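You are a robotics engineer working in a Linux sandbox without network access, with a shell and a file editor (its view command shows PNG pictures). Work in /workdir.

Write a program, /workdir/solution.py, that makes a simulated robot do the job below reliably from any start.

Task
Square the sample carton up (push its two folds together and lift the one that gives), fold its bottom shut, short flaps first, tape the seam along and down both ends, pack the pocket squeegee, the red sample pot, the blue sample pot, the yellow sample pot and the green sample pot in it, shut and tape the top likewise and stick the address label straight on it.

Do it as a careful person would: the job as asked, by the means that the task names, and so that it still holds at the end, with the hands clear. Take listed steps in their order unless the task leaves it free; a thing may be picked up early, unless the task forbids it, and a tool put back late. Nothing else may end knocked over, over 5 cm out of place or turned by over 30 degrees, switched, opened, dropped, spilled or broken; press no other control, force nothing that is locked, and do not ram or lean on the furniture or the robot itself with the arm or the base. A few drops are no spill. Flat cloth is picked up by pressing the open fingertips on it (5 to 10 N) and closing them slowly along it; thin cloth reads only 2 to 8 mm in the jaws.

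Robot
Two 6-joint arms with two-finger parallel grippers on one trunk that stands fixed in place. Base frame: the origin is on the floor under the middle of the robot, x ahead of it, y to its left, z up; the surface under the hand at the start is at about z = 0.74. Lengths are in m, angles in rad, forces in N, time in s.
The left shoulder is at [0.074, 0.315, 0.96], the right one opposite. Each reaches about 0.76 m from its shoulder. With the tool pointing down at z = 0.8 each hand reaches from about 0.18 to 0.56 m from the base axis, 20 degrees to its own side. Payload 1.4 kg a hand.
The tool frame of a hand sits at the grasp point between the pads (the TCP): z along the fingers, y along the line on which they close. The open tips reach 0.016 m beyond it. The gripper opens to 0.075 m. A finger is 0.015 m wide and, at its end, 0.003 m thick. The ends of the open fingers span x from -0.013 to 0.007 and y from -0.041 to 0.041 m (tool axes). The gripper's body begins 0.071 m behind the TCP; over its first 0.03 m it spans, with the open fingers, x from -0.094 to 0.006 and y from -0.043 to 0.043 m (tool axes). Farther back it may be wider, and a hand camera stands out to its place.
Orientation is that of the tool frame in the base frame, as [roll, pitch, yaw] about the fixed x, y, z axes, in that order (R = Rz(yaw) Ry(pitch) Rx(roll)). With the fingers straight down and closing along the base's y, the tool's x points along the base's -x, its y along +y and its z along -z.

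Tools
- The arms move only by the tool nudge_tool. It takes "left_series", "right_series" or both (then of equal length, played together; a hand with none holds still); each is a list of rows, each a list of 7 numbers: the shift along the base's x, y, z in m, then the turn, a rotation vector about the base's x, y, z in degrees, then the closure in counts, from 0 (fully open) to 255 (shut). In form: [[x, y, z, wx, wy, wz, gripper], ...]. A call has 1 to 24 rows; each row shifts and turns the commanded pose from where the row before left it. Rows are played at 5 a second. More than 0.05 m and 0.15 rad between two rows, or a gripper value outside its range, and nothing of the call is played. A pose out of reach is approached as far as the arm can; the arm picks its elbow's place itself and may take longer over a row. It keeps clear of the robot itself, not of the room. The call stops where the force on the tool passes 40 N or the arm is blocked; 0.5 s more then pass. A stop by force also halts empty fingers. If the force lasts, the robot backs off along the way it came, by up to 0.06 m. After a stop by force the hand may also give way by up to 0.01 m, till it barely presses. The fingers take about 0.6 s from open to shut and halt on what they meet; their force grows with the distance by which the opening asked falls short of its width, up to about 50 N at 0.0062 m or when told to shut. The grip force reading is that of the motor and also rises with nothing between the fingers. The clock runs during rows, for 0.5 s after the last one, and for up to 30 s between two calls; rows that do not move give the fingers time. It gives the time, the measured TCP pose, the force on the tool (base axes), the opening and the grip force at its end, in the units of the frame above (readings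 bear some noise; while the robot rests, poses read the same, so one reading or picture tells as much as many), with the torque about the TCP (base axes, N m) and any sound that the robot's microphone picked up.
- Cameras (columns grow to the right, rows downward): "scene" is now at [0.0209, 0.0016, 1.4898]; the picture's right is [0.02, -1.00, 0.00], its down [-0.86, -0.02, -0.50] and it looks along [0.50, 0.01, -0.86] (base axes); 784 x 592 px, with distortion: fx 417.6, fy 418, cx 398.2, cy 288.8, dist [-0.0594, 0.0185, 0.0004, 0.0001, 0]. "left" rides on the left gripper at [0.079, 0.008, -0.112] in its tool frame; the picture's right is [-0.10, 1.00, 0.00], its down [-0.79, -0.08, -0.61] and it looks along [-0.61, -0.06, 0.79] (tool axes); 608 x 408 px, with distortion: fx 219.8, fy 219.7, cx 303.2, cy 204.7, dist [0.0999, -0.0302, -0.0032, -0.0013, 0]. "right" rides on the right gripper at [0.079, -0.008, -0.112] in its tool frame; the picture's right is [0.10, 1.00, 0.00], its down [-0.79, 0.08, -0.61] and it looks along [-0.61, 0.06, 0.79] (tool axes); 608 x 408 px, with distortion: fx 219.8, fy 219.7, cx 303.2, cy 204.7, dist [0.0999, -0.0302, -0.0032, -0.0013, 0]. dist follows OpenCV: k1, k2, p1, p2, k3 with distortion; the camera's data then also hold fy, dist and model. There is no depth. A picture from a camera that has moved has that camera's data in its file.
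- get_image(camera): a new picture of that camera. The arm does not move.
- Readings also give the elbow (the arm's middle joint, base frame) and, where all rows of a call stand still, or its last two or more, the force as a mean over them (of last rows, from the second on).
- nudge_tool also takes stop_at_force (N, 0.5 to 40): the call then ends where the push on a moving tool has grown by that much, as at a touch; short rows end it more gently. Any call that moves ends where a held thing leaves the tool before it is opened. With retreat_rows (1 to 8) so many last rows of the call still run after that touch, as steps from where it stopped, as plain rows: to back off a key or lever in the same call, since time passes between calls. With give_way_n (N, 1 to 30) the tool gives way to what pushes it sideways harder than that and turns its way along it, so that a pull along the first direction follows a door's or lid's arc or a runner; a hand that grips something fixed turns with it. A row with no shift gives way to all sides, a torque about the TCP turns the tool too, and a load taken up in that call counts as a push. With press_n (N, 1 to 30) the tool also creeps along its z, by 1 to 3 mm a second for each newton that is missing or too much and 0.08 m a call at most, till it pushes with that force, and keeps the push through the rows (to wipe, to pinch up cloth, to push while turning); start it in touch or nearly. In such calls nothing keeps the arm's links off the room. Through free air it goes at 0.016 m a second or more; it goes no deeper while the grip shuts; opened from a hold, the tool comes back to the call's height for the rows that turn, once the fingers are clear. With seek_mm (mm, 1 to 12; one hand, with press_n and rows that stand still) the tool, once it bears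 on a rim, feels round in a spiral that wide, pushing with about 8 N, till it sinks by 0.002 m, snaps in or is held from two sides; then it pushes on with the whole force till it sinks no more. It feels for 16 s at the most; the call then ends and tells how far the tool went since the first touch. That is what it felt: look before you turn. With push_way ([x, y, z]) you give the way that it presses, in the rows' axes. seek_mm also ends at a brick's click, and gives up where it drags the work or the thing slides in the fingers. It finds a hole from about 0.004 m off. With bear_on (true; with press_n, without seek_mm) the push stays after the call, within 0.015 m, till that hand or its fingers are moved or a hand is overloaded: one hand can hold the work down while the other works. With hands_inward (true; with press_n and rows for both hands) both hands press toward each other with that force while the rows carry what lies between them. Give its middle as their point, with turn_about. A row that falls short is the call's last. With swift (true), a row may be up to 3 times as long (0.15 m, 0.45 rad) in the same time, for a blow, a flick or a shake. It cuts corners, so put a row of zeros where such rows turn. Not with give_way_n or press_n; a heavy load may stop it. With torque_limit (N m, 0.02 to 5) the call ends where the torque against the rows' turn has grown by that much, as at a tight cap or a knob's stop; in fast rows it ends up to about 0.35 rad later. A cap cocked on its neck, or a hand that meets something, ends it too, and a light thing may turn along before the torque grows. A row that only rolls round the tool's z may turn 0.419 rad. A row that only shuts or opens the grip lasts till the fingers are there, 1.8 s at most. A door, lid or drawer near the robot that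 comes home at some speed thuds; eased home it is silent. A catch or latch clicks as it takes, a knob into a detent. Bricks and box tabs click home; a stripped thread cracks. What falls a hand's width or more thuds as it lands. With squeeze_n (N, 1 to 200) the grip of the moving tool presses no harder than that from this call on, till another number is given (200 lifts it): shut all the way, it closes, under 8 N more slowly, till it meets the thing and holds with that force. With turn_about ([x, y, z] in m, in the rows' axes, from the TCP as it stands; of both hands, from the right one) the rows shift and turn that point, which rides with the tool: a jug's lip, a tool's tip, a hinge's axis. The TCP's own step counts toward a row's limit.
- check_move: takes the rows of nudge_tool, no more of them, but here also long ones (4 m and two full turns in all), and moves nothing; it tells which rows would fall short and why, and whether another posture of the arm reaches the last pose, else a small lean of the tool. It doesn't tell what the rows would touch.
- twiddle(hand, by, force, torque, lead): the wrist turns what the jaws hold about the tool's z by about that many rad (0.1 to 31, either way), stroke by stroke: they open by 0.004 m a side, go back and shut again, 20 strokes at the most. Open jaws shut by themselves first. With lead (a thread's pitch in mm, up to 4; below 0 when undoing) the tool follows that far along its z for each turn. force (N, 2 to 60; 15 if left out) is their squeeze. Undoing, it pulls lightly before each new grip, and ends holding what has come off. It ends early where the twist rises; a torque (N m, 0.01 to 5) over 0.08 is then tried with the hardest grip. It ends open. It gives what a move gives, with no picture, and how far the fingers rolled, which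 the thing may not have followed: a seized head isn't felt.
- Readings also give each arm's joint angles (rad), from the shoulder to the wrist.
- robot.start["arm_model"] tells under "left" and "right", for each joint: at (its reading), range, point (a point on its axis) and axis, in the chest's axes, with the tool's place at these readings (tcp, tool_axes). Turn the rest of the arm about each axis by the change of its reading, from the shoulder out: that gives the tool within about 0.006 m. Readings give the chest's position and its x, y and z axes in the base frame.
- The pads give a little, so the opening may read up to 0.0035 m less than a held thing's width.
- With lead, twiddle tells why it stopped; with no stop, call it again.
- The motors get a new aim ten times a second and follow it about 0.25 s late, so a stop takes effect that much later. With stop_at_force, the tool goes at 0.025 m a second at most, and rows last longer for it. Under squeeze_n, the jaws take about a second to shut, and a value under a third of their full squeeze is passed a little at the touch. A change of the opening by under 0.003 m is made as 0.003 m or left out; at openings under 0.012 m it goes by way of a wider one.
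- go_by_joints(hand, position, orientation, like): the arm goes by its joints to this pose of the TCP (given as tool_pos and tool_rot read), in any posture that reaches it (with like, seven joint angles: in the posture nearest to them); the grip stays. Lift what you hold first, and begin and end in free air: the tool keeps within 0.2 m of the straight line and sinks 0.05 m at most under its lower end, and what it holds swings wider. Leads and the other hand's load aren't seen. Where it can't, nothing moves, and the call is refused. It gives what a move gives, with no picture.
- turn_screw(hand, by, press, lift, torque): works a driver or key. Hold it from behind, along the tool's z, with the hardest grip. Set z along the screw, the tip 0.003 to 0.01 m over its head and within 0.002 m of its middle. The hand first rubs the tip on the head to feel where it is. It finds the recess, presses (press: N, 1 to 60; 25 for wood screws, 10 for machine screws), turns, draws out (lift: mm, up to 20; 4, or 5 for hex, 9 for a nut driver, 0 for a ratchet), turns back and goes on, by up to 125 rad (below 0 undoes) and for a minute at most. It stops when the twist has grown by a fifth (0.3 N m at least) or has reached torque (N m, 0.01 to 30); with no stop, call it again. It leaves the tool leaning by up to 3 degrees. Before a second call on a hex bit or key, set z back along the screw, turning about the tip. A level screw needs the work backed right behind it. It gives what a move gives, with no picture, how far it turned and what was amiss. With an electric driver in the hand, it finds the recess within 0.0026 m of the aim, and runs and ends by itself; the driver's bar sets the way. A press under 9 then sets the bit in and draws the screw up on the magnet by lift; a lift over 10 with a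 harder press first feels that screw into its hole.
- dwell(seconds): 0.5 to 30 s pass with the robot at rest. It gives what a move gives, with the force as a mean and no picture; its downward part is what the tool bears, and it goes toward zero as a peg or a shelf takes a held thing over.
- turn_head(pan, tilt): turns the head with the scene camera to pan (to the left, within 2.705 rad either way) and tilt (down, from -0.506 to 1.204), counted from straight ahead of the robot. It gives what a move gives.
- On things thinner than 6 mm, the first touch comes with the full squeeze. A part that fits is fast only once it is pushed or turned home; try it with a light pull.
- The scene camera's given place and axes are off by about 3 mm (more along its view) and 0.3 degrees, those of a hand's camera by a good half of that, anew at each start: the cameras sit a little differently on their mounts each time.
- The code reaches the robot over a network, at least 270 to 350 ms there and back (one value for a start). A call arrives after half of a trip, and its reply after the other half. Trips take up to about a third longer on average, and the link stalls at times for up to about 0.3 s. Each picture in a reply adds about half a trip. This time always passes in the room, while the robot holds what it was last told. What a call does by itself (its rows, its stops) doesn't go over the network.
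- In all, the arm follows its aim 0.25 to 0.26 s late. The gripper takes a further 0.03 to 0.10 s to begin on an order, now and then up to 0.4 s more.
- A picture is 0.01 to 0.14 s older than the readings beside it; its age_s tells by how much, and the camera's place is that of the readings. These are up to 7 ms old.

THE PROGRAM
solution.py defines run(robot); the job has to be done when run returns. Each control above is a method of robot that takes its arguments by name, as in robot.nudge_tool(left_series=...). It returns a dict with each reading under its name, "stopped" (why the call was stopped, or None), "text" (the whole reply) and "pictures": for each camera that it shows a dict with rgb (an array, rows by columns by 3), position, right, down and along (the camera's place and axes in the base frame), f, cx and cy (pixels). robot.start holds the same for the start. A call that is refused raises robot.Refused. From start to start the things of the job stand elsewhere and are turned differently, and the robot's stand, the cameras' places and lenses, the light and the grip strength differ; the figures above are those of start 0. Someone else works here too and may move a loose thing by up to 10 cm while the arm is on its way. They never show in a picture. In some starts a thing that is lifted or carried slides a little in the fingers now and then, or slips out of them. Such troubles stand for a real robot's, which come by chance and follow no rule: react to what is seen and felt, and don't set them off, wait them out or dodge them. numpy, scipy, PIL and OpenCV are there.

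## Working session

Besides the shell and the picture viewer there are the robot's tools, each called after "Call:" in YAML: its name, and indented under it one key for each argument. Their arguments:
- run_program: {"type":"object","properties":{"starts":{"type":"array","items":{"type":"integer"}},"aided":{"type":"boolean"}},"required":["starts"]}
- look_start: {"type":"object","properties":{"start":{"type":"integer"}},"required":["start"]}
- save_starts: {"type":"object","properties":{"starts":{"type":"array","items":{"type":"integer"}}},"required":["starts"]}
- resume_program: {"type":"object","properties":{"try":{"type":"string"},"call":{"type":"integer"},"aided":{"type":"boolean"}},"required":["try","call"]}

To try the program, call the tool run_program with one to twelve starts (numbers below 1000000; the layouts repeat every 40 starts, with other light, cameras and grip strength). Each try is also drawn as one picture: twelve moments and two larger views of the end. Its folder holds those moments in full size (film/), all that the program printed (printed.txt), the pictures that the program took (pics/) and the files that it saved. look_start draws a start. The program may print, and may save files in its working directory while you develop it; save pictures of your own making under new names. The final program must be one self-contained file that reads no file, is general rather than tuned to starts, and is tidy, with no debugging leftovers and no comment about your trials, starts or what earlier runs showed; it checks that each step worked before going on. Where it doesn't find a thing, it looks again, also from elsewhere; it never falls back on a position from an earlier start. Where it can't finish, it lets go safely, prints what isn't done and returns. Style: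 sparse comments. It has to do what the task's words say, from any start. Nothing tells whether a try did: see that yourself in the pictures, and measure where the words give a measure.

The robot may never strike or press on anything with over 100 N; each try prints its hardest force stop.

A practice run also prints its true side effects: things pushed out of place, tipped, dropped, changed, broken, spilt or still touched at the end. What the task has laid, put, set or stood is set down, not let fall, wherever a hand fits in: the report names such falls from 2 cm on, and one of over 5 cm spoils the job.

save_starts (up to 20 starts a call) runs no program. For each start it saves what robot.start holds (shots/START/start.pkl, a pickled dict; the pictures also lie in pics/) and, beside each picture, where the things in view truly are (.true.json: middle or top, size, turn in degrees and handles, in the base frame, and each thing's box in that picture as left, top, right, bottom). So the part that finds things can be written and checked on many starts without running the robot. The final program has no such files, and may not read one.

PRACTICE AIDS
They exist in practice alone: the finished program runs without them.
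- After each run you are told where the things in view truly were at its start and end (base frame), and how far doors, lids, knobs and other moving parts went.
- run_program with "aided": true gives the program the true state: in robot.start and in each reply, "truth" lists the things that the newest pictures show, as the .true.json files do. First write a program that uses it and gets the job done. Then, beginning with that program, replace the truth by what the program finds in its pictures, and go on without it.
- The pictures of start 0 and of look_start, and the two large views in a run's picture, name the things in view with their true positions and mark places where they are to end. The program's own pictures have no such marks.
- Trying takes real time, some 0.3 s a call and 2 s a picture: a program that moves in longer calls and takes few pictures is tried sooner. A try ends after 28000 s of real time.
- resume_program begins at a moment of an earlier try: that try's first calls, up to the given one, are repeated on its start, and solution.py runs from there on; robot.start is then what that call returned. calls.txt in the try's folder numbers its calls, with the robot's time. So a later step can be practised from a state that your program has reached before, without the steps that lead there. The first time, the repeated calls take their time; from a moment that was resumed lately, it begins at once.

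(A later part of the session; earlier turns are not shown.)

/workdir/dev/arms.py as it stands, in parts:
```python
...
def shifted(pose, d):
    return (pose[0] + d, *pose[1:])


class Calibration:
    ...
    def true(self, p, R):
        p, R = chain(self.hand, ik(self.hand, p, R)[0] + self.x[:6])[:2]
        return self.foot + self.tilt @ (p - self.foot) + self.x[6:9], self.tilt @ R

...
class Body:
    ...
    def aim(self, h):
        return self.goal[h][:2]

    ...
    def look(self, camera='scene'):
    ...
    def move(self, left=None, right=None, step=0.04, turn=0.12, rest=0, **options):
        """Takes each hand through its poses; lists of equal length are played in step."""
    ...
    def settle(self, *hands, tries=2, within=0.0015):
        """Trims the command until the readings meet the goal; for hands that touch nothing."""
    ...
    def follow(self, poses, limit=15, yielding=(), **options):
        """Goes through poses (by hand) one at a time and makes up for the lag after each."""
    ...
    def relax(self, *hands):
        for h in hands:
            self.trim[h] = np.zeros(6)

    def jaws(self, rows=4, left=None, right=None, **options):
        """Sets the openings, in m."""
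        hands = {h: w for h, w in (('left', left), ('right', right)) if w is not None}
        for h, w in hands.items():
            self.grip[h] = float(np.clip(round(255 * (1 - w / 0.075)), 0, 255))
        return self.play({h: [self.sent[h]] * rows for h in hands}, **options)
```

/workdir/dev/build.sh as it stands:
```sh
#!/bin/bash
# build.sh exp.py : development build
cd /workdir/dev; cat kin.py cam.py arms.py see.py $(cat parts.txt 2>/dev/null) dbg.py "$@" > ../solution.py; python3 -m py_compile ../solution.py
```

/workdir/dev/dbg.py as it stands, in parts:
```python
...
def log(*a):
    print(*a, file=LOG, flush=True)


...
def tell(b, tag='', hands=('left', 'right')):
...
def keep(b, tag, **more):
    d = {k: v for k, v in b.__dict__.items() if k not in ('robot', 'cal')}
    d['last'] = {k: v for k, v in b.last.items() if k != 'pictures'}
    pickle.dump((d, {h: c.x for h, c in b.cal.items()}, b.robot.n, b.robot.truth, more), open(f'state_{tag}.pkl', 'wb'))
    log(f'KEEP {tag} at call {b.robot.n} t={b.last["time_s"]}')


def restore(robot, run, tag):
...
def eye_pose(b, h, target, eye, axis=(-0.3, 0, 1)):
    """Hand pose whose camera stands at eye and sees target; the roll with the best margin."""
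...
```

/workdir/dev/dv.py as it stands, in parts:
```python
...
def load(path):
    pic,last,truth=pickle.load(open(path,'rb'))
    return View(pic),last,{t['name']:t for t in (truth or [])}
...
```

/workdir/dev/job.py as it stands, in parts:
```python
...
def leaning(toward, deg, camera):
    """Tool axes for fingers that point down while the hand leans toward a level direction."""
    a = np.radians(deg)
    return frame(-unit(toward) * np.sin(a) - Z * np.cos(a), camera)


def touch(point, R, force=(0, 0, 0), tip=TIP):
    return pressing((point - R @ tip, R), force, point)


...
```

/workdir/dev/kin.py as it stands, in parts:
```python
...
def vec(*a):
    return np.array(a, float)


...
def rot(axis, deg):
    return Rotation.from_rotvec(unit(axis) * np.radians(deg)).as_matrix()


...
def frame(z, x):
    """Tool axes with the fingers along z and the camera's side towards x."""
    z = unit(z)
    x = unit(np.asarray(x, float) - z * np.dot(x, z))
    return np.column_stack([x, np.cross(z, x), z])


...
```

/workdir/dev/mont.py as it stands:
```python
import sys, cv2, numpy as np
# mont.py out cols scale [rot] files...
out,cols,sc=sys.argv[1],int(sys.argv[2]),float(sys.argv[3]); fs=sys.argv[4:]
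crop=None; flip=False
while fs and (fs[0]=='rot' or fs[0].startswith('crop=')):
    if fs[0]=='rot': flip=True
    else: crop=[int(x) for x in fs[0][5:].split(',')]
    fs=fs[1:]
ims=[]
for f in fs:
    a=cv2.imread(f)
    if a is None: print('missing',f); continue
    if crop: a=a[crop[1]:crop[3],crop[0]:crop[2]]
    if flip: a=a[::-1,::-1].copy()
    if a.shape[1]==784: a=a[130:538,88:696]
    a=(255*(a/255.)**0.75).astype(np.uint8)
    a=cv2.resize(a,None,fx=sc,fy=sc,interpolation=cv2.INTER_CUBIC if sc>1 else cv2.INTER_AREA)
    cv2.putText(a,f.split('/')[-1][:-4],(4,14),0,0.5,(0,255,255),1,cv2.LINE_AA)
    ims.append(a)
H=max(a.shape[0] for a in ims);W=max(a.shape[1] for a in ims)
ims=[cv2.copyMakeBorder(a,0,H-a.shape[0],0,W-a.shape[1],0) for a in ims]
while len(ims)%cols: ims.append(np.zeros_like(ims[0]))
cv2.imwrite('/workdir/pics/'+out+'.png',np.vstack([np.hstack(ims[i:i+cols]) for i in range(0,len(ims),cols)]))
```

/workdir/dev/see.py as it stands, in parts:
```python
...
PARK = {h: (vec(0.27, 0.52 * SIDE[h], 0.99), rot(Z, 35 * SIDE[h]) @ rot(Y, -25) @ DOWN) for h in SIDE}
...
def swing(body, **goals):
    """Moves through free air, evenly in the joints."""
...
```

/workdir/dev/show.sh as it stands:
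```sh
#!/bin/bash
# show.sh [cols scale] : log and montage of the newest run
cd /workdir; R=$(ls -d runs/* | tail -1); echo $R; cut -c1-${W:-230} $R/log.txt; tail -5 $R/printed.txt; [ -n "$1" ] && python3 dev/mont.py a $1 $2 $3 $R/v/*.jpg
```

```bash
cd /workdir/dev; ./show.sh; cat both.py zoom.py dv.py; python3 both.py 0.44 -0.39 0.83 110 80 2 4
```

```text
runs/045_start16
#274 t=601.9 anchored | l [271. 521. 987.] lag [ 1.  1. -3.] [ 0.5  0.3 -0.1] F [ 1. -0.  0.] w 0.0 | r [ 305. -525. 1008.] lag [0. 0. 0.] [0. 0. 0.] F [-0.  0. -0.] w 69.6
#277 t=608.7 before | r [ 399. -398.  822.] lag [ 1. -1. -0.] [-0.5  0.1  0.1] F [0. 1. 2.] w 39.6
    [([0.483, -0.394, 0.815], -91.0, 0, [0.814, 0.816]), ([0.509, -0.394, 0.777], -91.0, 0, [0.74, 0.815])]
#280 t=611.4 at | r [ 427. -393.  823.] lag [-0. -0. -0.] [ 0.  -0.1  0.1] F [-2. -1.  2.] w 39.6
    [([0.483, -0.394, 0.815], -91.0, 0, [0.814, 0.816]), ([0.509, -0.394, 0.777], -91.0, 0, [0.74, 0.815])]
#283 t=614.3 shut | r [ 430. -394.  834.] lag [ 2. -1. 12.] [ 1.3 -2.4  0.4] F [-3. -0.  3.] w 0.3
    [([0.486, -0.393, 0.825], -89.0, 3, [0.815, 0.834]), ([0.509, -0.394, 0.777], -91.0, 0, [0.74, 0.815])]
KEEP pinched at call 285 t=614.3
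#286 t=616.8 pull 0.012 | r [ 424. -393.  835.] lag [ 8. -1. 10.] [-0.3 -2.5  0.8] F [ 2. -1.  0.] w 0.3
    [([0.48, -0.389, 0.825], -88.0, 11, [0.815, 0.835]), ([0.509, -0.394, 0.777], -91.0, 0, [0.74, 0.815])]
#288 t=619.0 pull 0.03 | r [ 399. -392.  834.] lag [ 2.  0. -1.] [ 0.1 -0.3  0. ] F [ 1.  0. -2.] w 0.3
    [([0.455, -0.389, 0.821], -89.0, 12, [0.81, 0.833]), ([0.509, -0.394, 0.777], -91.0, 0, [0.74, 0.815])]
#290 t=621.7 pull 0.045 | r [ 385. -391.  863.] lag [3. 1. 0.] [0.2 0.1 0.1] F [ 1. -2. -5.] w 0.3
    [([0.438, -0.391, 0.839], -89.0, 24, [0.815, 0.862]), ([0.509, -0.394, 0.777], -91.0, 0, [0.74, 0.815])]
#292 t=624.5 pull 0.045 | r [ 382. -392.  900.] lag [-1. -0. -2.] [ 0.3  0.4 -0.2] F [ 1.  1. -2.] w 0.3
    [([0.427, -0.392, 0.862], -89.0, 42, [0.825, 0.9]), ([0.509, -0.394, 0.777], -91.0, 0, [0.74, 0.815])]
#295 t=627.6 up | r [ 381. -392.  981.] lag [-2. -0. -2.] [ 0.3  0.4 -0.2] F [ 0.  1. -2.] w 0.3
    [([0.425, -0.392, 0.942], -89.0, 42, [0.905, 0.98]), ([0.509, -0.394, 0.777], -91.0, 0, [0.74, 0.815])]
KEEP peeled at call 297 t=627.6
from dv import *
# both.py x y z halfw halfh scale cols : scene crops and hand pictures of the newest run
a=[float(x) for x in sys.argv[1:]]
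R=sorted(glob.glob('/workdir/runs/*'))[-1]; ims=[]
for f in sorted(glob.glob(R+'/v/*.pkl'))[int(a[7]) if len(a)>7 else 0:]:
    v=View.__new__(View); v.__dict__.update(pickle.load(open(f,'rb')))
    w,h=int(a[3]),int(a[4])
    if v.name=='scene':
        c=v.project(vec(*a[:3])).astype(int)
        im=cv2.resize(v.rgb[max(0,c[1]-h):c[1]+h,max(0,c[0]-w):c[0]+w,::-1],None,fx=a[5],fy=a[5],interpolation=cv2.INTER_CUBIC)
    else:
        k=min(2*w*a[5]/608,2*h*a[5]/408); im=cv2.resize(v.rgb[::-1,::-1,::-1],None,fx=k,fy=k,interpolation=cv2.INTER_AREA)
    im=(255*(im/255.)**0.7).astype(np.uint8); cv2.putText(im,str(v.n),(3,14),0,0.5,(0,255,255),1); ims.append(im)
sheet('b',ims,int(a[6]))
from dv import *
# zoom.py x y z halfwidth halfheight scale cols [first] : crops of the newest run's scene pictures
a=[float(x) for x in sys.argv[1:]]
R=sorted(glob.glob('/workdir/runs/*'))[-1]; ims=[]
for f in sorted(glob.glob(R+'/v/*scene.pkl'))[int(a[7]) if len(a)>7 else 0:]:
    v=View.__new__(View); v.__dict__.update(pickle.load(open(f,'rb')))
    c=v.project(vec(*a[:3])).astype(int); w,h=int(a[3]),int(a[4])
    im=cv2.resize(v.rgb[max(0,c[1]-h):c[1]+h,max(0,c[0]-w):c[0]+w,::-1],None,fx=a[5],fy=a[5],interpolation=cv2.INTER_CUBIC)
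    im=(255*(im/255.)**0.7).astype(np.uint8); cv2.putText(im,str(v.n),(3,14),0,0.5,(0,255,255),1); ims.append(im)
sheet('b',ims,int(a[6]))
import os, pickle, json, sys, glob, time
for _f in ('kin','cam','arms','see'): exec(open(f'/workdir/dev/{_f}.py').read())
np.set_printoptions(precision=4,suppress=True,linewidth=160)
def load(path):
    pic,last,truth=pickle.load(open(path,'rb'))
    return View(pic),last,{t['name']:t for t in (truth or [])}
def lv(run,n):
    f=glob.glob(f'/workdir/runs/{run}*/v/{n:04d}_*.pkl')[0]
    v=View.__new__(View); v.__dict__.update(pickle.load(open(f,'rb'))); return v
def start_view(s,cam='scene'):
    d=pickle.load(open(f'/workdir/shots/{s}/start.pkl','rb')); v=View(d['pictures'][cam]); v.name=cam; v.given=v.p,v.R
    v.hands={h:(np.array(d[h+'_tool_pos']),Rotation.from_euler('xyz',d[h+'_tool_rot']).as_matrix(),d[h+'_gripper_width']) for h in SIDE}
    v.truth={t['name']:t for t in json.load(open(f'/workdir/shots/{s}/pics/000_{cam}.true.json'))['things']}
    return v
def ortho(v,o,ex,ey,ur,vr,res=0.0005,grid=0.01,gain=1.0):
    us=np.arange(ur[0],ur[1]-1e-9,res); vs=np.arange(vr[1],vr[0]+1e-9,-res)
    P=o+us[None,:,None]*ex+vs[:,None,None]*ey
    px=v.project(P).astype(np.float32)
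    im=cv2.remap(v.rgb,px[...,0],px[...,1],cv2.INTER_CUBIC)[...,::-1]
    im=(255*(im/255.)**(1/gain)).astype(np.uint8).copy()
    if grid:
        for u in np.arange(np.ceil(ur[0]/grid)*grid,ur[1],grid):
            for w in np.arange(np.ceil(vr[0]/grid)*grid,vr[1],grid):
                c=(int(round((u-ur[0])/res)),int(round((vr[1]-w)/res)))
                big=abs(u/grid/5-round(u/grid/5))<.01 and abs(w/grid/5-round(w/grid/5))<.01
                cv2.circle(im,c,2 if big else 1 if grid/res>25 else 0,(255,255,0),-1)
                if big: cv2.putText(im,f'{u*1000:.0f},{w*1000:.0f}',(c[0]+3,c[1]-3),0,0.33,(255,255,0),1,cv2.LINE_AA)
    return im
def sheet(name,ims,cols):
    H=max(a.shape[0] for a in ims);W=max(a.shape[1] for a in ims)
    ims=[cv2.copyMakeBorder(a,0,H-a.shape[0],0,W-a.shape[1],0) for a in ims]
    while len(ims)%cols: ims.append(np.zeros_like(ims[0]))
    cv2.imwrite('/workdir/pics/'+name+'.png',np.vstack([np.hstack(ims[i:i+cols]) for i in range(0,len(ims),cols)]))
```

View /workdir/pics/b.png

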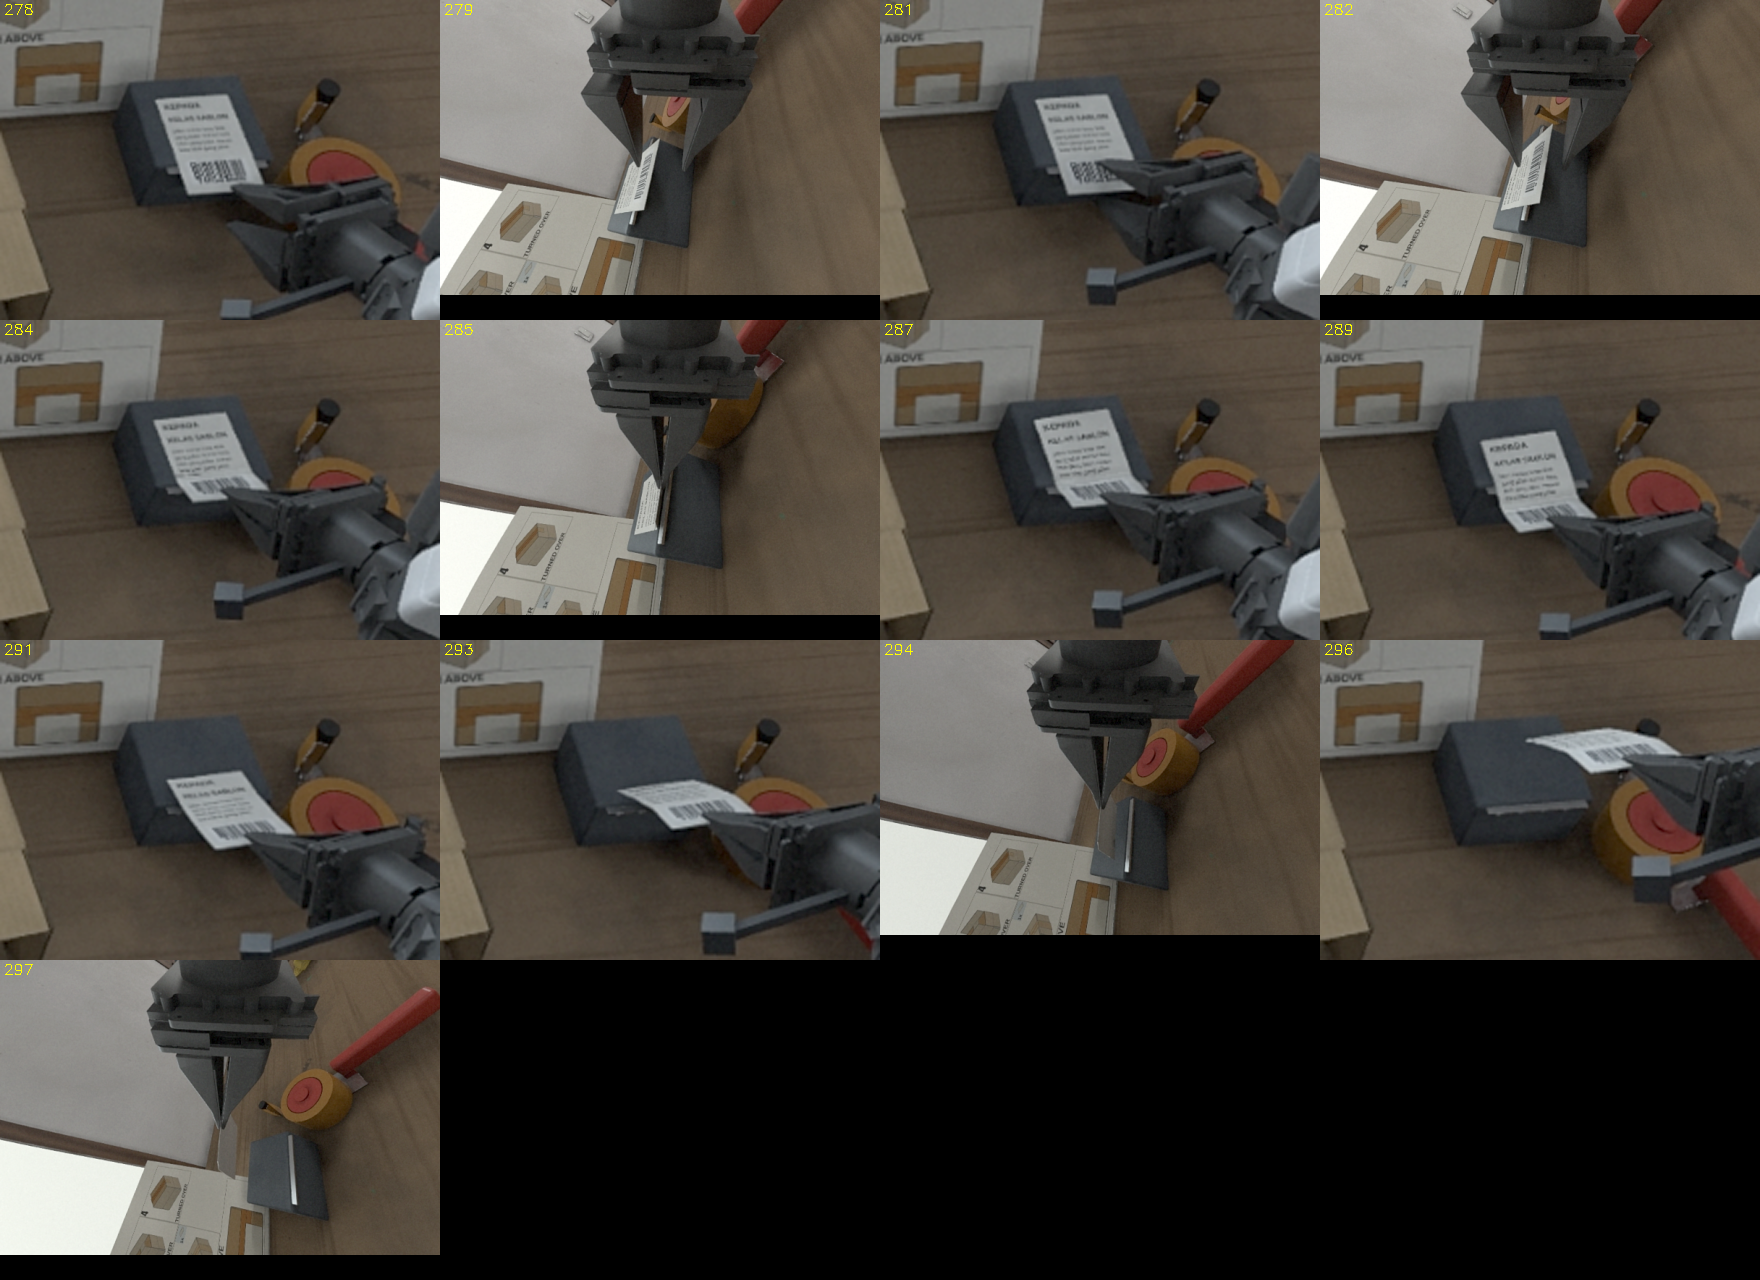

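```bash
cd /workdir/dev
cat > e27.py <<'E'


def pinch(point, L, dip, off=0):
    W = np.cross(Z, L)
    R = rot(W, dip) @ rot(Z, off) @ frame(L, W)
    return point - R @ vec(-0.003, 0, 0.016), R


def ltell(b, tag, look=True):
    tell(b, tag)
    b.look()
    T = b.robot.truth
    log('   ', [(k[:14], T[k]['centre'], T[k]['yaw'], T[k]['tilt'], T[k]['foot_top_z']) for k in b.robot.fresh if k in ('address label', 'sample carton')])


def run(robot):
    b, m = restore(robot, '045_start16', 'peeled')
    L = rot(Z, 96) @ X; W = np.cross(Z, L)
    c = vec(0.42, -0.063, 0.897)
    far = c + 0.057 * L
    dip = 25

    def at(h):
        reach = np.sqrt(0.0995 ** 2 - min(h, 0.064) ** 2)
        return pinch(far - reach * L + h * Z, L, dip, 8)
    b.move(right=shifted(b.aim('right'), 0.04 * Z))
    swing(b, right=at(0.10))
    b.move(right=at(0.075)); b.settle('right')
    ltell(b, 'over')
    for h in (0.062, 0.045, 0.025, 0.008):
        b.move(right=at(h), step=0.006)
        ltell(b, f'h {h}')
    keep(b, 'laid')
    b.jaws(left=0, rows=1)
    press = lambda s, f, z=0.0, w=0.0: touch(c + s * L + w * W + z * Z, leaning(L, 45, L), -f * Z, vec(0.007, 0, 0.016))
    swing(b, left=press(0.02, 0, 0.08))
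    b.move(left=press(0.02, 0, 0.015)); b.settle('left')
    b.follow([{'left': press(0.02, f)} for f in (2, 5)], yielding=('left',), limit=4, step=0.008)
    ltell(b, 'pressed')
    b.jaws(right=0.012)
    ltell(b, 'open')
    b.move(right=shifted(at(0.01), -0.03 * L), step=0.006)
    ltell(b, 'back')
    b.move(right=shifted(at(0.06), -0.08 * L), step=0.02)
    ltell(b, 'away')
    keep(b, 'freed')
    b.follow([{'left': press(s, 5)} for s in (0.0, -0.02, -0.04, -0.052)], yielding=('left',), limit=4, step=0.008)
    ltell(b, 'stroked')
    b.relax('left')
    b.move(left=press(-0.052, 0, 0.06), step=0.015)
    swing(b, **PARK)
    ltell(b, 'end')
    keep(b, 'stuck')
    swing(b, right=eye_pose(b, 'right', c, c - 0.2 * L - 0.05 * X + 0.1 * Z))
    b.look('right')
E
./build.sh e27.py
```

```text
(no output)
```

Call:
resume_program:
  try: "045_start16"
  call: 297
  aided: true

```text
start 16: the program ran to its end; ended at 684 s after 36 calls; force stops 0; side effects: none; picture: runs/046_start16/film.png
truly, at the start (base frame, m): sample carton middle [0.407, -0.03, 0.742], turned -85.0 degrees; pocket squeegee middle [0.456, 0.258, 0.755], turned 105.0 degrees; sample carton inside top [0.363, -0.034, 0.818], turned -85.0 degrees; red sample pot middle [0.387, 0.2, 0.765], turned 90.0 degrees; blue sample pot middle [0.37, 0.285, 0.765], turned 99.0 degrees; yellow sample pot middle [0.304, 0.183, 0.765], turned 108.0 degrees; green sample pot middle [0.287, 0.268, 0.765], turned 117.0 degrees; address label middle [0.483, -0.394, 0.815], turned -91.0 degrees; sample carton front bottom flap middle [0.319, -0.038, 0.742], turned to 0.0 degrees (shut 90.0, open 0.0); sample carton left bottom flap middle [0.32, -0.007, 0.748], turned to 0.0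 degrees (shut 90.0, open 0.0); sample carton back bottom flap middle [0.331, -0.187, 0.751], turned to 0.0 degrees (shut 90.0, open 0.0); goods tray middle [0.379, 0.243, 0.746], turned 102.0 degrees; sample carton left wall middle [0.405, 0.0, 0.748], turned to 2.0 degrees (shut 90.0, open 0.0); sample carton back wall middle [0.419, -0.18, 0.751], turned to 178.0 degrees (shut 90.0, open 0.0); sample carton left top flap middle [0.49, 0.006, 0.748], turned to 0.0 degrees (shut 90.0, open 0.0); sample carton front top flap middle [0.496, -0.023, 0.742], turned to 0.0 degrees (shut 90.0, open 0.0)
truly, at the end (base frame, m): sample carton middle [0.43, -0.136, 0.895], turned -84.0 degrees; pocket squeegee middle [0.456, 0.258, 0.755], turned 105.0 degrees; red sample pot middle [0.387, 0.2, 0.765], turned 90.0 degrees; blue sample pot middle [0.37, 0.285, 0.765], turned 99.0 degrees; yellow sample pot middle [0.304, 0.183, 0.765], turned 108.0 degrees; green sample pot middle [0.287, 0.268, 0.765], turned 117.0 degrees; address label middle [0.428, -0.135, 0.897], turned 7.0 degrees; sample carton front top flap middle [0.341, -0.144, 0.895], turned to 0.4 degrees (shut 90.0, open 0.0); sample carton front bottom flap middle [0.48, -0.131, 0.857], turned to 90.3 degrees (shut 90.0, open 0.0); sample carton left wall middle [0.419, -0.031, 0.818], turned to 88.9 degrees (shut 90.0, open 0.0); sample carton left top flap middle [0.335, -0.04, 0.818], turned to 1.3 degrees (shut 90.0, open 0.0); sample carton right top flap middle [0.356, -0.252, 0.819], turned to -0.0 degrees (shut 90.0, open 0.0); sample carton back wall middle [0.43, -0.138, 0.742], turned to 91.1 degrees (shut 90.0, open 0.0); sample carton back top flap middle [0.341, -0.147, 0.743], turned to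 1.1 degrees (shut 90.0, open 0.0); leaflet middle [0.684, -0.176, 0.873], turned -91.0 degrees; label feeder middle [0.509, -0.394, 0.777], turned -91.0 degrees
truly, parts that move: sample carton front bottom flap turns from 90 (shut) to 0 (open) degrees: 0 at the start, 0 to 90.4 on the way, 90.3 at the end; sample carton left bottom flap turns from 90 (shut) to 0 (open) degrees: 0 at the start, 0 to 0 on the way, 0 at the end; sample carton back bottom flap turns from 90 (shut) to 0 (open) degrees: 0 at the start, 0 to 0 on the way, 0 at the end; sample carton left wall turns from 90 (shut) to 0 (open) degrees: 2 at the start, 2 to 88.9 on the way, 88.9 at the end; sample carton back wall turns from 90 (shut) to 0 (open) degrees: 178 at the start, 91.1 to 178 on the way, 91.1 at the end; sample carton left top flap turns from 90 (shut) to 0 (open) degrees: 0 at the start, 0 to 1.3 on the way, 1.3 at the end; sample carton front top flap turns from 90 (shut) to 0 (open) degrees: 0 at the start, 0 to 0.4 on the way, 0.4 at the end; sample carton right top flap turns from 90 (shut) to 0 (open) degrees: -0 at the start, -0 to -0 on the way, -0 at the end
```

```bash
cd /workdir/dev; ./show.sh; python3 both.py 0.42 -0.07 0.9 110 80 2 4
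```

```text
runs/046_start16
  !! #299 right margin 0.01 at 15/16 j4 [ 0.423 -0.097  1.004]
#300 t=634.8 over | l [271. 521. 987.] lag [ 1.  1. -3.] [ 0.5  0.3 -0.1] F [ 1. -0.  0.] w 0.0 | r [423. -97. 980.] lag [ 1. -0.  1.] [-0.2 -0.2 -0.2] F [ 6. -1.  2.] w 0.1
    [('sample carton', [0.42, -0.063, 0.895], -84.0, 180, [0.894, 0.897]), ('address label', [0.419, -0.051, 0.944], 6.0, 39, [0.911, 0.977])]
#302 t=636.8 h 0.062 | l [271. 521. 987.] lag [ 1.  1. -3.] [ 0.5  0.3 -0.1] F [ 0. -0.  0.] w 0.0 | r [422. -98. 968.] lag [-1.  0.  2.] [-0.1 -0.1 -0. ] F [-1.  1. -0.] w 0.1
    [('sample carton', [0.42, -0.063, 0.895], -84.0, 180, [0.894, 0.897]), ('address label', [0.417, -0.052, 0.932], 7.0, 40, [0.898, 0.966])]
#304 t=639.0 h 0.045 | l [271. 521. 987.] lag [ 1.  1. -3.] [ 0.5  0.3 -0.1] F [ 0. -0. -0.] w 0.0 | r [ 423. -108.  953.] lag [-1.  1.  4.] [ 0.2 -0.3 -0. ] F [0. 0. 2.] w 0.1
    [('sample carton', [0.42, -0.063, 0.895], -84.0, 180, [0.894, 0.897]), ('address label', [0.418, -0.056, 0.924], 7.0, 29, [0.897, 0.95])]
#306 t=641.1 h 0.025 | l [271. 521. 987.] lag [ 1.  1. -3.] [ 0.5  0.3 -0.1] F [ 1. -0. -1.] w 0.0 | r [ 424. -115.  932.] lag [-1.  2.  3.] [ 0.4 -0.1 -0.1] F [-0.  1.  0.] w 0.1
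    [('sample carton', [0.42, -0.063, 0.895], -84.0, 180, [0.894, 0.897]), ('address label', [0.418, -0.059, 0.913], 7.0, 16, [0.897, 0.93])]
#308 t=643.1 h 0.008 | l [271. 521. 987.] lag [ 1.  1. -3.] [ 0.5  0.3 -0.1] F [ 0. -1. -0.] w 0.0 | r [ 424. -117.  916.] lag [-1.  3.  4.] [ 0.5 -0.  -0.1] F [-4. -0.  1.] w 0.1
    [('sample carton', [0.42, -0.063, 0.896], -84.0, 180, [0.894, 0.897]), ('address label', [0.418, -0.061, 0.905], 7.0, 0, [0.897, 0.914])]
KEEP laid at call 309 t=643.1
#315 t=654.4 pressed | l [413. -33. 913.] lag [-4.  3. -1.] [0.8 0.9 0.2] F [-4.  4.  5.] w 0.0 | r [ 425. -118.  916.] lag [-0.  2.  4.] [ 0.5 -0.1 -0.2] F [ 0. -0.  3.] w 0.1
    [('sample carton', [0.42, -0.064, 0.895], -85.0, 180, [0.894, 0.897]), ('address label', [0.419, -0.061, 0.905], 7.0, 0, [0.897, 0.914])]
#317 t=656.8 open | l [413. -34. 913.] lag [-4.  3. -0.] [0.6 0.8 0.2] F [-2.  2.  6.] w 0.0 | r [ 425. -118.  915.] lag [-0.  2.  3.] [ 0.6 -0.1 -0.3] F [ 1. -0.  1.] w 12.2
    [('sample carton', [0.42, -0.064, 0.895], -85.0, 180, [0.894, 0.897]), ('address label', [0.419, -0.062, 0.902], 7.0, 0, [0.897, 0.907])]
  !! #319 right margin 0.05 at 0/1 j4 [ 0.428 -0.149  0.914]
#319 t=659.4 back | l [413. -34. 913.] lag [-4.  3. -0.] [0.6 0.8 0.2] F [-3.  3.  5.] w 0.0 | r [ 431. -148.  915.] lag [2. 1. 1.] [ 0.1 -0.8 -0.1] F [3. 0. 1.] w 12.2
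    [('sample carton', [0.42, -0.064, 0.895], -85.0, 180, [0.894, 0.897]), ('address label', [0.419, -0.063, 0.897], 7.0, 0, [0.897, 0.898])]
  !! #321 right margin -0.26 at 0/1 j4 [ 0.432 -0.18   0.964]
#321 t=661.5 away | l [413. -34. 913.] lag [-4.  3. -0.] [0.6 0.8 0.2] F [-1.  2.  5.] w 0.0 | r [ 477. -178.  933.] lag [ 46.   1. -31.] [ -0.5 -18.4  -0.1] F [-7.  2. -0.] w 12.2
    [('sample carton', [0.42, -0.064, 0.895], -85.0, 180, [0.894, 0.897]), ('address label', [0.419, -0.063, 0.897], 7.0, 0, [0.897, 0.898])]
KEEP freed at call 322 t=661.5
#326 t=667.7 stroked | l [ 425. -109.  913.] lag [-0. -1. -0.] [ 0.1  0.  -0.1] F [-2.  5.  5.] w 0.0 | r [ 477. -178.  933.] lag [ 46.   2. -30.] [ -0.5 -18.4   0. ] F [-2.  1. -0.] w 12.2
    [('sample carton', [0.432, -0.139, 0.895], -85.0, 180, [0.894, 0.897]), ('address label', [0.431, -0.138, 0.897], 6.0, 0, [0.897, 0.898])]
  !! #329 right margin -0.21 at 0/18 j4 [ 0.431 -0.201  0.966]
#329 t=675.7 end | l [271. 523. 988.] lag [ 1.  3. -2.] [ 0.3  0.  -0.4] F [2. 2. 1.] w 0.0 | r [ 271. -519.  989.] lag [ 1.  1. -1.] [0.3 0.2 0.5] F [ 3. -2.  1.] w 12.2
    [('sample carton', [0.43, -0.136, 0.895], -84.0, 180, [0.894, 0.897]), ('address label', [0.428, -0.135, 0.897], 7.0, 0, [0.897, 0.898])]
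KEEP stuck at call 330 t=675.7
eye pose margin 0.71 [ 0.4113 -0.1277  0.978 ]
```

View /workdir/pics/b.png

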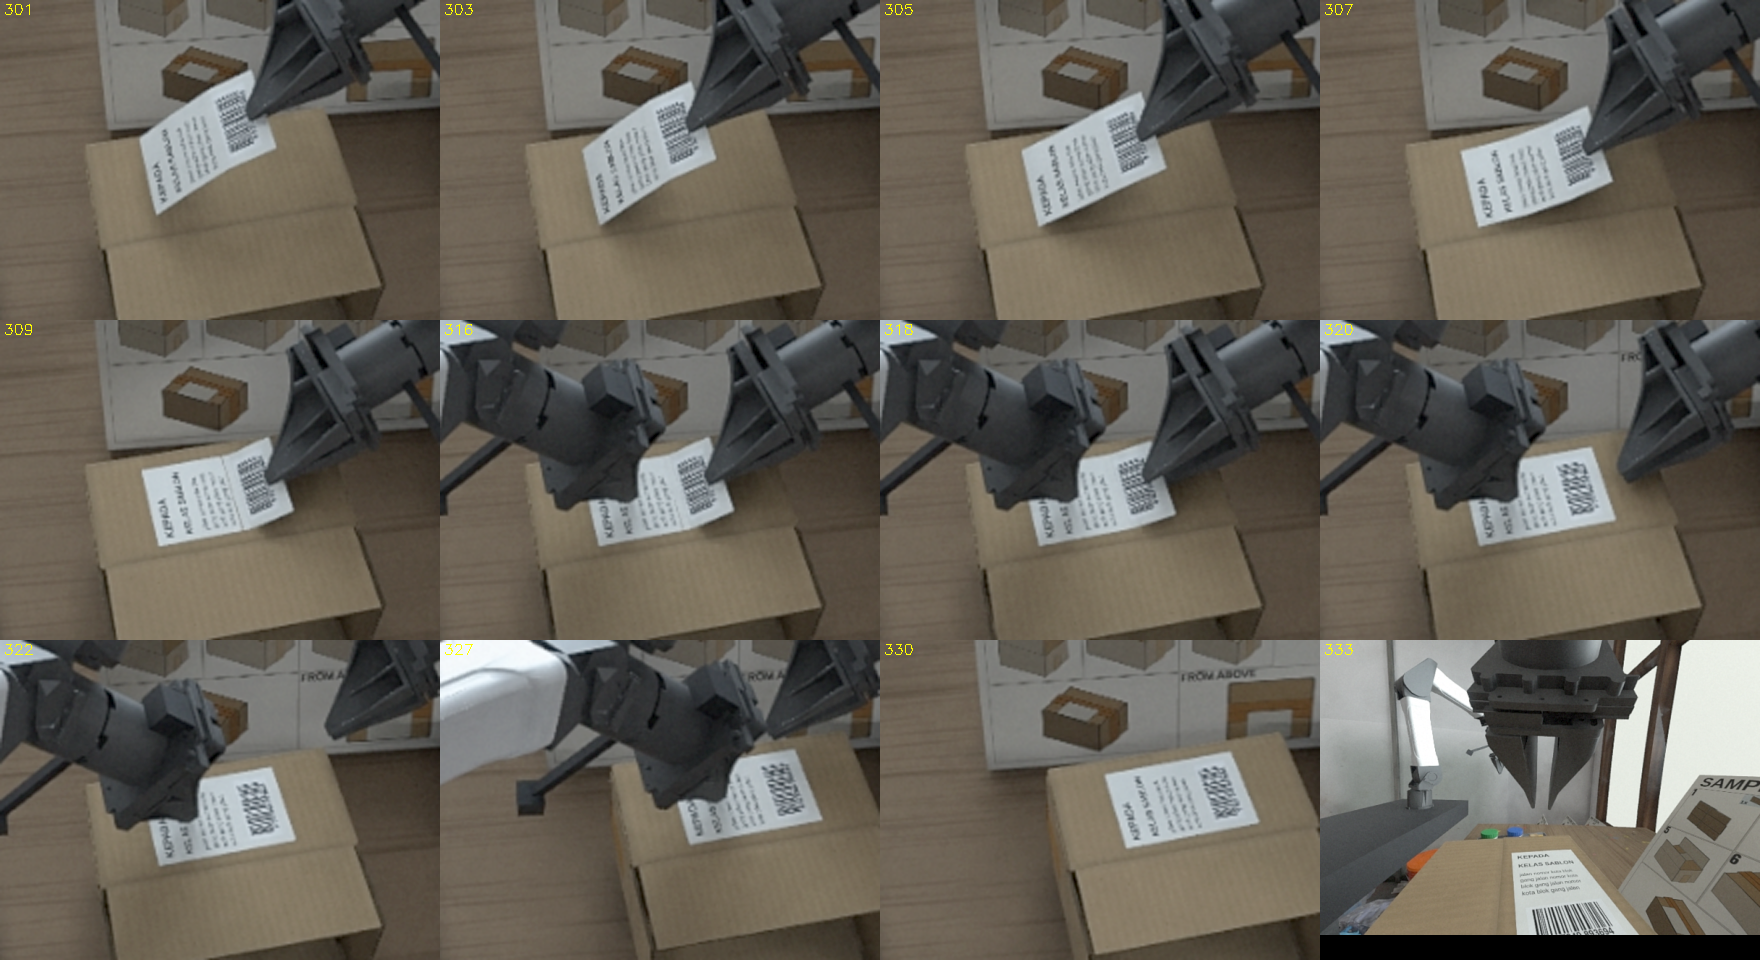

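```bash
cd /workdir/dev; cat k11.py lay.py; python3 - <<'E'
import json
for t in json.load(open('/workdir/shots/16/pics/000_scene.true.json'))['things']:
    if 'flap' in t['name'] or 'wall' in t['name']: continue
    print(t)
E
python3 - <<'E'
import json,numpy as np
for s in range(40):
    T={t['name']:t for t in json.load(open(f'/workdir/shots/{s}/pics/000_scene.true.json'))['things']}
    for cam in ('left','right'):
        for t in json.load(open(f'/workdir/shots/{s}/pics/000_{cam}.true.json'))['things']: T.setdefault(t['name'],t)
    f=lambda k:(f"{T[k]['centre'][0]:.2f},{T[k]['centre'][1]:.2f}" if k in T else '-')
    y=lambda k:(f"{T[k]['yaw']:.0f}" if k in T else '-')
    print(s,'tray',f('goods tray'),y('goods tray'),'sq',f('pocket squeegee'),y('pocket squeegee'),'pots',*[f(c+' sample pot') for c in ('red','blue','yellow','green')],'| car',f('sample carton'),y('sample carton'),'post',f('leaflet'),y('leaflet'),'feed',f('label feeder'),y('label feeder'),'gun',f('red tape gun'),y('red tape gun'))
E
```

```text
from geo import *
exec(open('room.py').read())
from scipy.optimize import minimize
def open_box(c,u,flare):
    C=np.column_stack([u,np.cross(Z,u),Z]); out=[]
    for n,d,half in ((u,.107,.0765),(-u,.107,.0765),(C[:,1],.0765,.107),(-C[:,1],.0765,.107)):
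        t=np.cross(Z,n); out.append(block(c+n*d+.792*Z,np.column_stack([n,t,Z]),(.002,half,.051)))
        F=rot(t,flare*(d>.1))@np.column_stack([n,t,Z]); out.append(block(c+n*d+.843*Z+.0375*F[:,2],F,(.002,half,.0375)))
    return out,C
def pot_gap(B,pots):
    g=1
    for p in pots:
        d=np.c_[np.linalg.norm(B[:,:2]-p[:2],axis=1)-.027,B[:,2]-.79]
        g=min(g,(np.linalg.norm(np.maximum(d,0),axis=1)+np.minimum(d.max(1),0)-B[:,3]).min())
    return g
def pose_of(x,P):
    yaw,pitch,roll=x; Rz=rot(Z,yaw); Rp=Rz@rot(X,roll); R=Rp@rot(Y,-pitch)@DOWN
    centre=P+Z*(.753+.021*np.cos(np.radians(roll))+.027*abs(np.sin(np.radians(roll))))
    return centre+Rp@vec(0,0,.008)-R@vec(-.003,0,.013),R
rng=np.random.default_rng(0)
for az,c in ((-90,(.40,-.05)),(-55,(.42,-.08))):
  for flare in (0,15,30):
    c=vec(*c[:2],0); blocks,C=open_box(c,rot(Z,az)@X,flare)
    for name,slots in (('mid',[(.062,.032),(.062,-.032),(-.06,.032),(-.06,-.032)]),('far',[(.072,.034),(.072,-.034),(.012,.034),(.012,-.034),(-.045,0)]),('zig',[(.072,.018),(.024,-.018),(-.024,.018),(-.072,-.018)])):
        Ps=[c+C@vec(s,w,0) for s,w in slots]; out=f'{az} {flare} {name}'
        for i,P in enumerate(Ps):
            def f(x):
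                pose=pose_of(x,P); m=ik('left',*pose)[1]; B=arm_beads('left',pose,.061)
                return -min(clearance(B,blocks),pot_gap(B,Ps[:i])+.003,.02)+max(0,.15-m)*.1+max(0,abs(x[2])-22)*.01+abs(x[2])*2e-5
            X0=np.c_[rng.uniform(-170,80,400),rng.uniform(-30,50,400),rng.uniform(-22,22,400)]
            X0=X0[np.argsort([f(x) for x in X0])[:4]]
            r=min((minimize(f,x,method='Nelder-Mead',options=dict(maxfev=200,initial_simplex=np.r_[[x],x+8*np.eye(3)])) for x in X0),key=lambda r:r.fun)
            out+=f' | {-r.fun*1000:4.0f} {r.x.round()}'
        print(out,flush=True)
from dv import *
def layout(s):
    T={}
    for cam in ('left','right','scene'):
        T.update({t['name']:t for t in json.load(open(f'/workdir/shots/{s}/pics/000_{cam}.true.json'))['things']})
    return T
if __name__=='__main__':
  for s in range(40):
    T=layout(s); f=lambda k,yaw=True:(f"({T[k]['centre'][0]*1000:4.0f},{T[k]['centre'][1]*1000:4.0f}"+(f",{T[k]['yaw']:4.0f})" if yaw else ")")) if k in T else '(      --      )'
    pots=[T[k]['centre'][:2] for k in T if k.endswith('pot')]
    print(f'{s:2d} C',f('sample carton'),'T',f('goods tray'),'S',f('pocket squeegee'),'L',f('address label'),'G',f('red tape gun'),'pots',len(pots),(np.array(min(pots,key=lambda p:p[1]))*1000).round() if pots else '')
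{'name': 'sample carton', 'centre': [0.407, -0.03, 0.742], 'size': [0.21, 0.101, 0.004], 'yaw': -85.0, 'tilt': 0, 'foot_top_z': [0.74, 0.743]}
{'name': 'pocket squeegee', 'centre': [0.456, 0.258, 0.755], 'size': [0.09, 0.054, 0.022], 'yaw': 105.0, 'tilt': 0, 'foot_top_z': [0.744, 0.766], 'box': [221, 262, 271, 301]}
{'name': 'sample carton inside', 'top': [0.363, -0.034, 0.818], 'size': [0.198, 0.138], 'yaw': -85.0}
{'name': 'red sample pot', 'centre': [0.387, 0.2, 0.765], 'size': [0.054, 0.054, 0.042], 'yaw': 90.0, 'tilt': 0, 'foot_top_z': [0.744, 0.786], 'box': [255, 290, 288, 324]}
{'name': 'blue sample pot', 'centre': [0.37, 0.285, 0.765], 'size': [0.054, 0.054, 0.042], 'yaw': 99.0, 'tilt': 0, 'foot_top_z': [0.744, 0.786], 'box': [208, 302, 244, 336]}
{'name': 'yellow sample pot', 'centre': [0.304, 0.183, 0.765], 'size': [0.054, 0.054, 0.042], 'yaw': 108.0, 'tilt': 0, 'foot_top_z': [0.744, 0.786], 'box': [261, 330, 297, 366]}
{'name': 'green sample pot', 'centre': [0.287, 0.268, 0.765], 'size': [0.054, 0.054, 0.042], 'yaw': 117.0, 'tilt': 0, 'foot_top_z': [0.744, 0.786], 'box': [212, 343, 251, 380]}
{'name': 'address label', 'centre': [0.483, -0.394, 0.815], 'size': [0.076, 0.114, 0.0], 'yaw': -91.0, 'tilt': 0, 'foot_top_z': [0.814, 0.816], 'box': [551, 211, 602, 250]}
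{'name': 'goods tray', 'centre': [0.379, 0.243, 0.746], 'size': [0.17, 0.25, 0.012], 'yaw': 102.0, 'tilt': 0, 'foot_top_z': [0.74, 0.752], 'box': [202, 253, 309, 393]}
0 tray - - sq 0.52,0.37 152 pots 0.51,0.28 0.44,0.32 0.47,0.20 0.40,0.25 | car 0.38,-0.04 -111 post - - feed - - gun - -
1 tray 0.42,0.41 -147 sq 0.38,0.48 -144 pots 0.46,0.43 0.39,0.39 0.50,0.36 0.43,0.32 | car 0.39,0.08 -105 post - - feed 0.56,-0.30 -90 gun 0.40,-0.46 22
2 tray 0.35,0.33 108 sq 0.42,0.35 111 pots 0.36,0.29 0.34,0.37 0.28,0.26 0.26,0.34 | car 0.34,0.01 -101 post - - feed 0.47,-0.34 -94 gun 0.37,-0.50 6
3 tray - - sq 0.52,0.21 9 pots 0.47,0.28 0.56,0.29 0.46,0.37 0.55,0.38 | car 0.45,-0.05 -96 post - - feed - - gun - -
4 tray 0.45,0.21 121 sq 0.52,0.26 124 pots 0.47,0.18 0.43,0.25 0.40,0.14 0.35,0.21 | car 0.41,-0.07 -123 post - - feed - - gun - -
5 tray - - sq 0.65,0.39 128 pots 0.61,0.31 0.56,0.38 0.54,0.26 0.49,0.33 | car 0.49,0.01 -81 post - - feed - - gun - -
6 tray - - sq 0.52,0.21 92 pots 0.44,0.17 0.44,0.25 0.35,0.17 0.35,0.26 | car 0.45,-0.03 -65 post - - feed - - gun - -
7 tray 0.40,0.34 147 sq 0.44,0.41 150 pots 0.44,0.32 0.36,0.36 0.39,0.25 0.32,0.29 | car 0.49,0.04 -79 post - - feed - - gun - -
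8 tray 0.50,0.19 13 sq 0.52,0.11 16 pots 0.46,0.18 0.54,0.20 0.44,0.26 0.52,0.28 | car 0.54,-0.14 -93 post - - feed - - gun - -
9 tray - - sq 0.51,0.32 -101 pots 0.60,0.34 0.58,0.26 0.68,0.32 0.66,0.24 | car 0.48,-0.06 -109 post - - feed - - gun - -
10 tray - - sq 0.64,0.42 161 pots 0.65,0.34 0.57,0.37 0.61,0.26 0.54,0.29 | car 0.45,0.03 -93 post - - feed - - gun - -
11 tray 0.38,0.30 -31 sq 0.34,0.23 -28 pots 0.35,0.32 0.42,0.27 0.39,0.39 0.46,0.35 | car 0.42,-0.07 -86 post - - feed - - gun - -
12 tray - - sq 0.46,0.34 -131 pots 0.55,0.32 0.49,0.25 0.61,0.26 0.55,0.19 | car 0.35,-0.03 -81 post - - feed - - gun - -
13 tray 0.47,0.20 -88 sq 0.39,0.20 -85 pots 0.47,0.25 0.47,0.16 0.56,0.25 0.56,0.16 | car - - post - - feed - - gun - -
14 tray 0.49,0.18 -129 sq 0.43,0.23 -126 pots 0.52,0.21 0.47,0.14 0.59,0.16 0.53,0.09 | car 0.47,-0.15 -75 post - - feed 0.61,-0.48 -74 gun 0.48,-0.64 7
15 tray 0.36,0.18 14 sq 0.38,0.10 17 pots 0.32,0.17 0.40,0.19 0.30,0.25 0.38,0.27 | car 0.43,-0.10 -76 post - - feed - - gun - -
16 tray 0.38,0.24 102 sq 0.46,0.26 105 pots 0.39,0.20 0.37,0.28 0.30,0.18 0.29,0.27 | car 0.41,-0.03 -85 post - - feed - - gun - -
17 tray - - sq 0.69,0.42 134 pots 0.66,0.34 0.60,0.40 0.59,0.28 0.54,0.35 | car 0.48,0.08 -108 post - - feed - - gun - -
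18 tray - - sq 0.68,0.26 97 pots 0.61,0.21 0.60,0.29 0.52,0.20 0.52,0.28 | car 0.48,-0.08 -103 post - - feed 0.60,-0.38 -92 gun 0.49,-0.56 6
19 tray 0.34,0.23 163 sq 0.36,0.31 166 pots 0.38,0.22 0.30,0.24 0.36,0.14 0.28,0.16 | car 0.35,-0.06 -110 post - - feed - - gun - -
20 tray - - sq 0.47,0.41 -120 pots 0.56,0.41 0.51,0.34 0.63,0.36 0.58,0.29 | car 0.51,0.09 -116 post - - feed - - gun - -
21 tray 0.49,0.20 151 sq 0.53,0.27 154 pots 0.53,0.18 0.45,0.22 0.49,0.11 0.41,0.15 | car 0.42,-0.11 -61 post - - feed 0.56,-0.48 -81 gun 0.46,-0.65 -11
22 tray - - sq 0.56,0.30 45 pots 0.48,0.33 0.54,0.39 0.42,0.40 0.48,0.45 | car 0.52,0.08 -82 post - - feed - - gun - -
23 tray - - sq 0.59,0.22 53 pots 0.50,0.24 0.56,0.30 0.43,0.29 0.49,0.36 | car 0.35,-0.11 -79 post - - feed - - gun - -
24 tray 0.35,0.31 38 sq 0.40,0.25 41 pots 0.31,0.28 0.38,0.34 0.26,0.35 0.33,0.40 | car 0.42,-0.03 -105 post - - feed 0.52,-0.38 -86 gun 0.38,-0.55 13
25 tray - - sq 0.49,0.30 140 pots 0.47,0.21 0.41,0.27 0.41,0.15 0.35,0.21 | car 0.37,-0.07 -92 post - - feed - - gun - -
26 tray - - sq 0.56,0.12 -15 pots 0.55,0.21 0.63,0.19 0.57,0.29 0.65,0.27 | car - - post - - feed 0.66,-0.45 -90 gun - -
27 tray - - sq 0.46,0.38 -115 pots 0.55,0.38 0.51,0.30 0.62,0.34 0.58,0.26 | car 0.41,0.07 -111 post - - feed - - gun - -
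28 tray - - sq 0.49,0.35 161 pots 0.50,0.26 0.42,0.29 0.47,0.18 0.39,0.22 | car 0.50,-0.07 -129 post - - feed - - gun - -
29 tray - - sq 0.52,0.10 59 pots 0.43,0.11 0.47,0.18 0.36,0.16 0.41,0.23 | car 0.44,-0.15 -112 post - - feed - - gun - -
30 tray 0.43,0.26 71 sq 0.51,0.23 74 pots 0.42,0.22 0.45,0.30 0.34,0.25 0.37,0.33 | car 0.36,-0.07 -100 post - - feed - - gun 0.41,-0.50 17
31 tray 0.43,0.32 30 sq 0.47,0.25 33 pots 0.39,0.29 0.47,0.34 0.35,0.37 0.42,0.41 | car 0.37,-0.00 -89 post - - feed 0.51,-0.34 -97 gun 0.40,-0.51 -1
32 tray - - sq 0.43,0.28 -16 pots 0.42,0.37 0.50,0.34 0.45,0.45 0.53,0.42 | car 0.33,0.00 -100 post - - feed - - gun - -
33 tray - - sq 0.37,0.37 -53 pots 0.41,0.45 0.46,0.38 0.48,0.50 0.53,0.43 | car 0.34,0.06 -62 post - - feed - - gun - -
34 tray 0.43,0.27 19 sq 0.45,0.19 22 pots 0.39,0.26 0.47,0.28 0.36,0.34 0.44,0.36 | car 0.44,-0.06 -72 post - - feed - - gun 0.50,-0.57 5
35 tray 0.40,0.28 58 sq 0.47,0.24 61 pots 0.38,0.25 0.43,0.32 0.31,0.29 0.35,0.36 | car 0.48,0.01 -89 post - - feed - - gun - -
36 tray - - sq 0.49,0.16 52 pots 0.41,0.18 0.46,0.24 0.34,0.24 0.40,0.30 | car 0.36,-0.09 -64 post - - feed - - gun - -
37 tray 0.49,0.19 88 sq 0.57,0.19 91 pots 0.49,0.15 0.50,0.24 0.41,0.15 0.41,0.24 | car 0.43,-0.08 -134 post - - feed 0.51,-0.48 -90 gun - -
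38 tray 0.42,0.37 82 sq 0.50,0.36 85 pots 0.41,0.32 0.43,0.41 0.33,0.34 0.34,0.42 | car 0.39,0.06 -90 post - - feed 0.56,-0.30 -90 gun 0.40,-0.43 10
39 tray - - sq 0.49,0.31 -154 pots 0.56,0.25 0.48,0.22 0.59,0.17 0.52,0.14 | car 0.47,-0.11 -61 post - - feed - - gun - -
```

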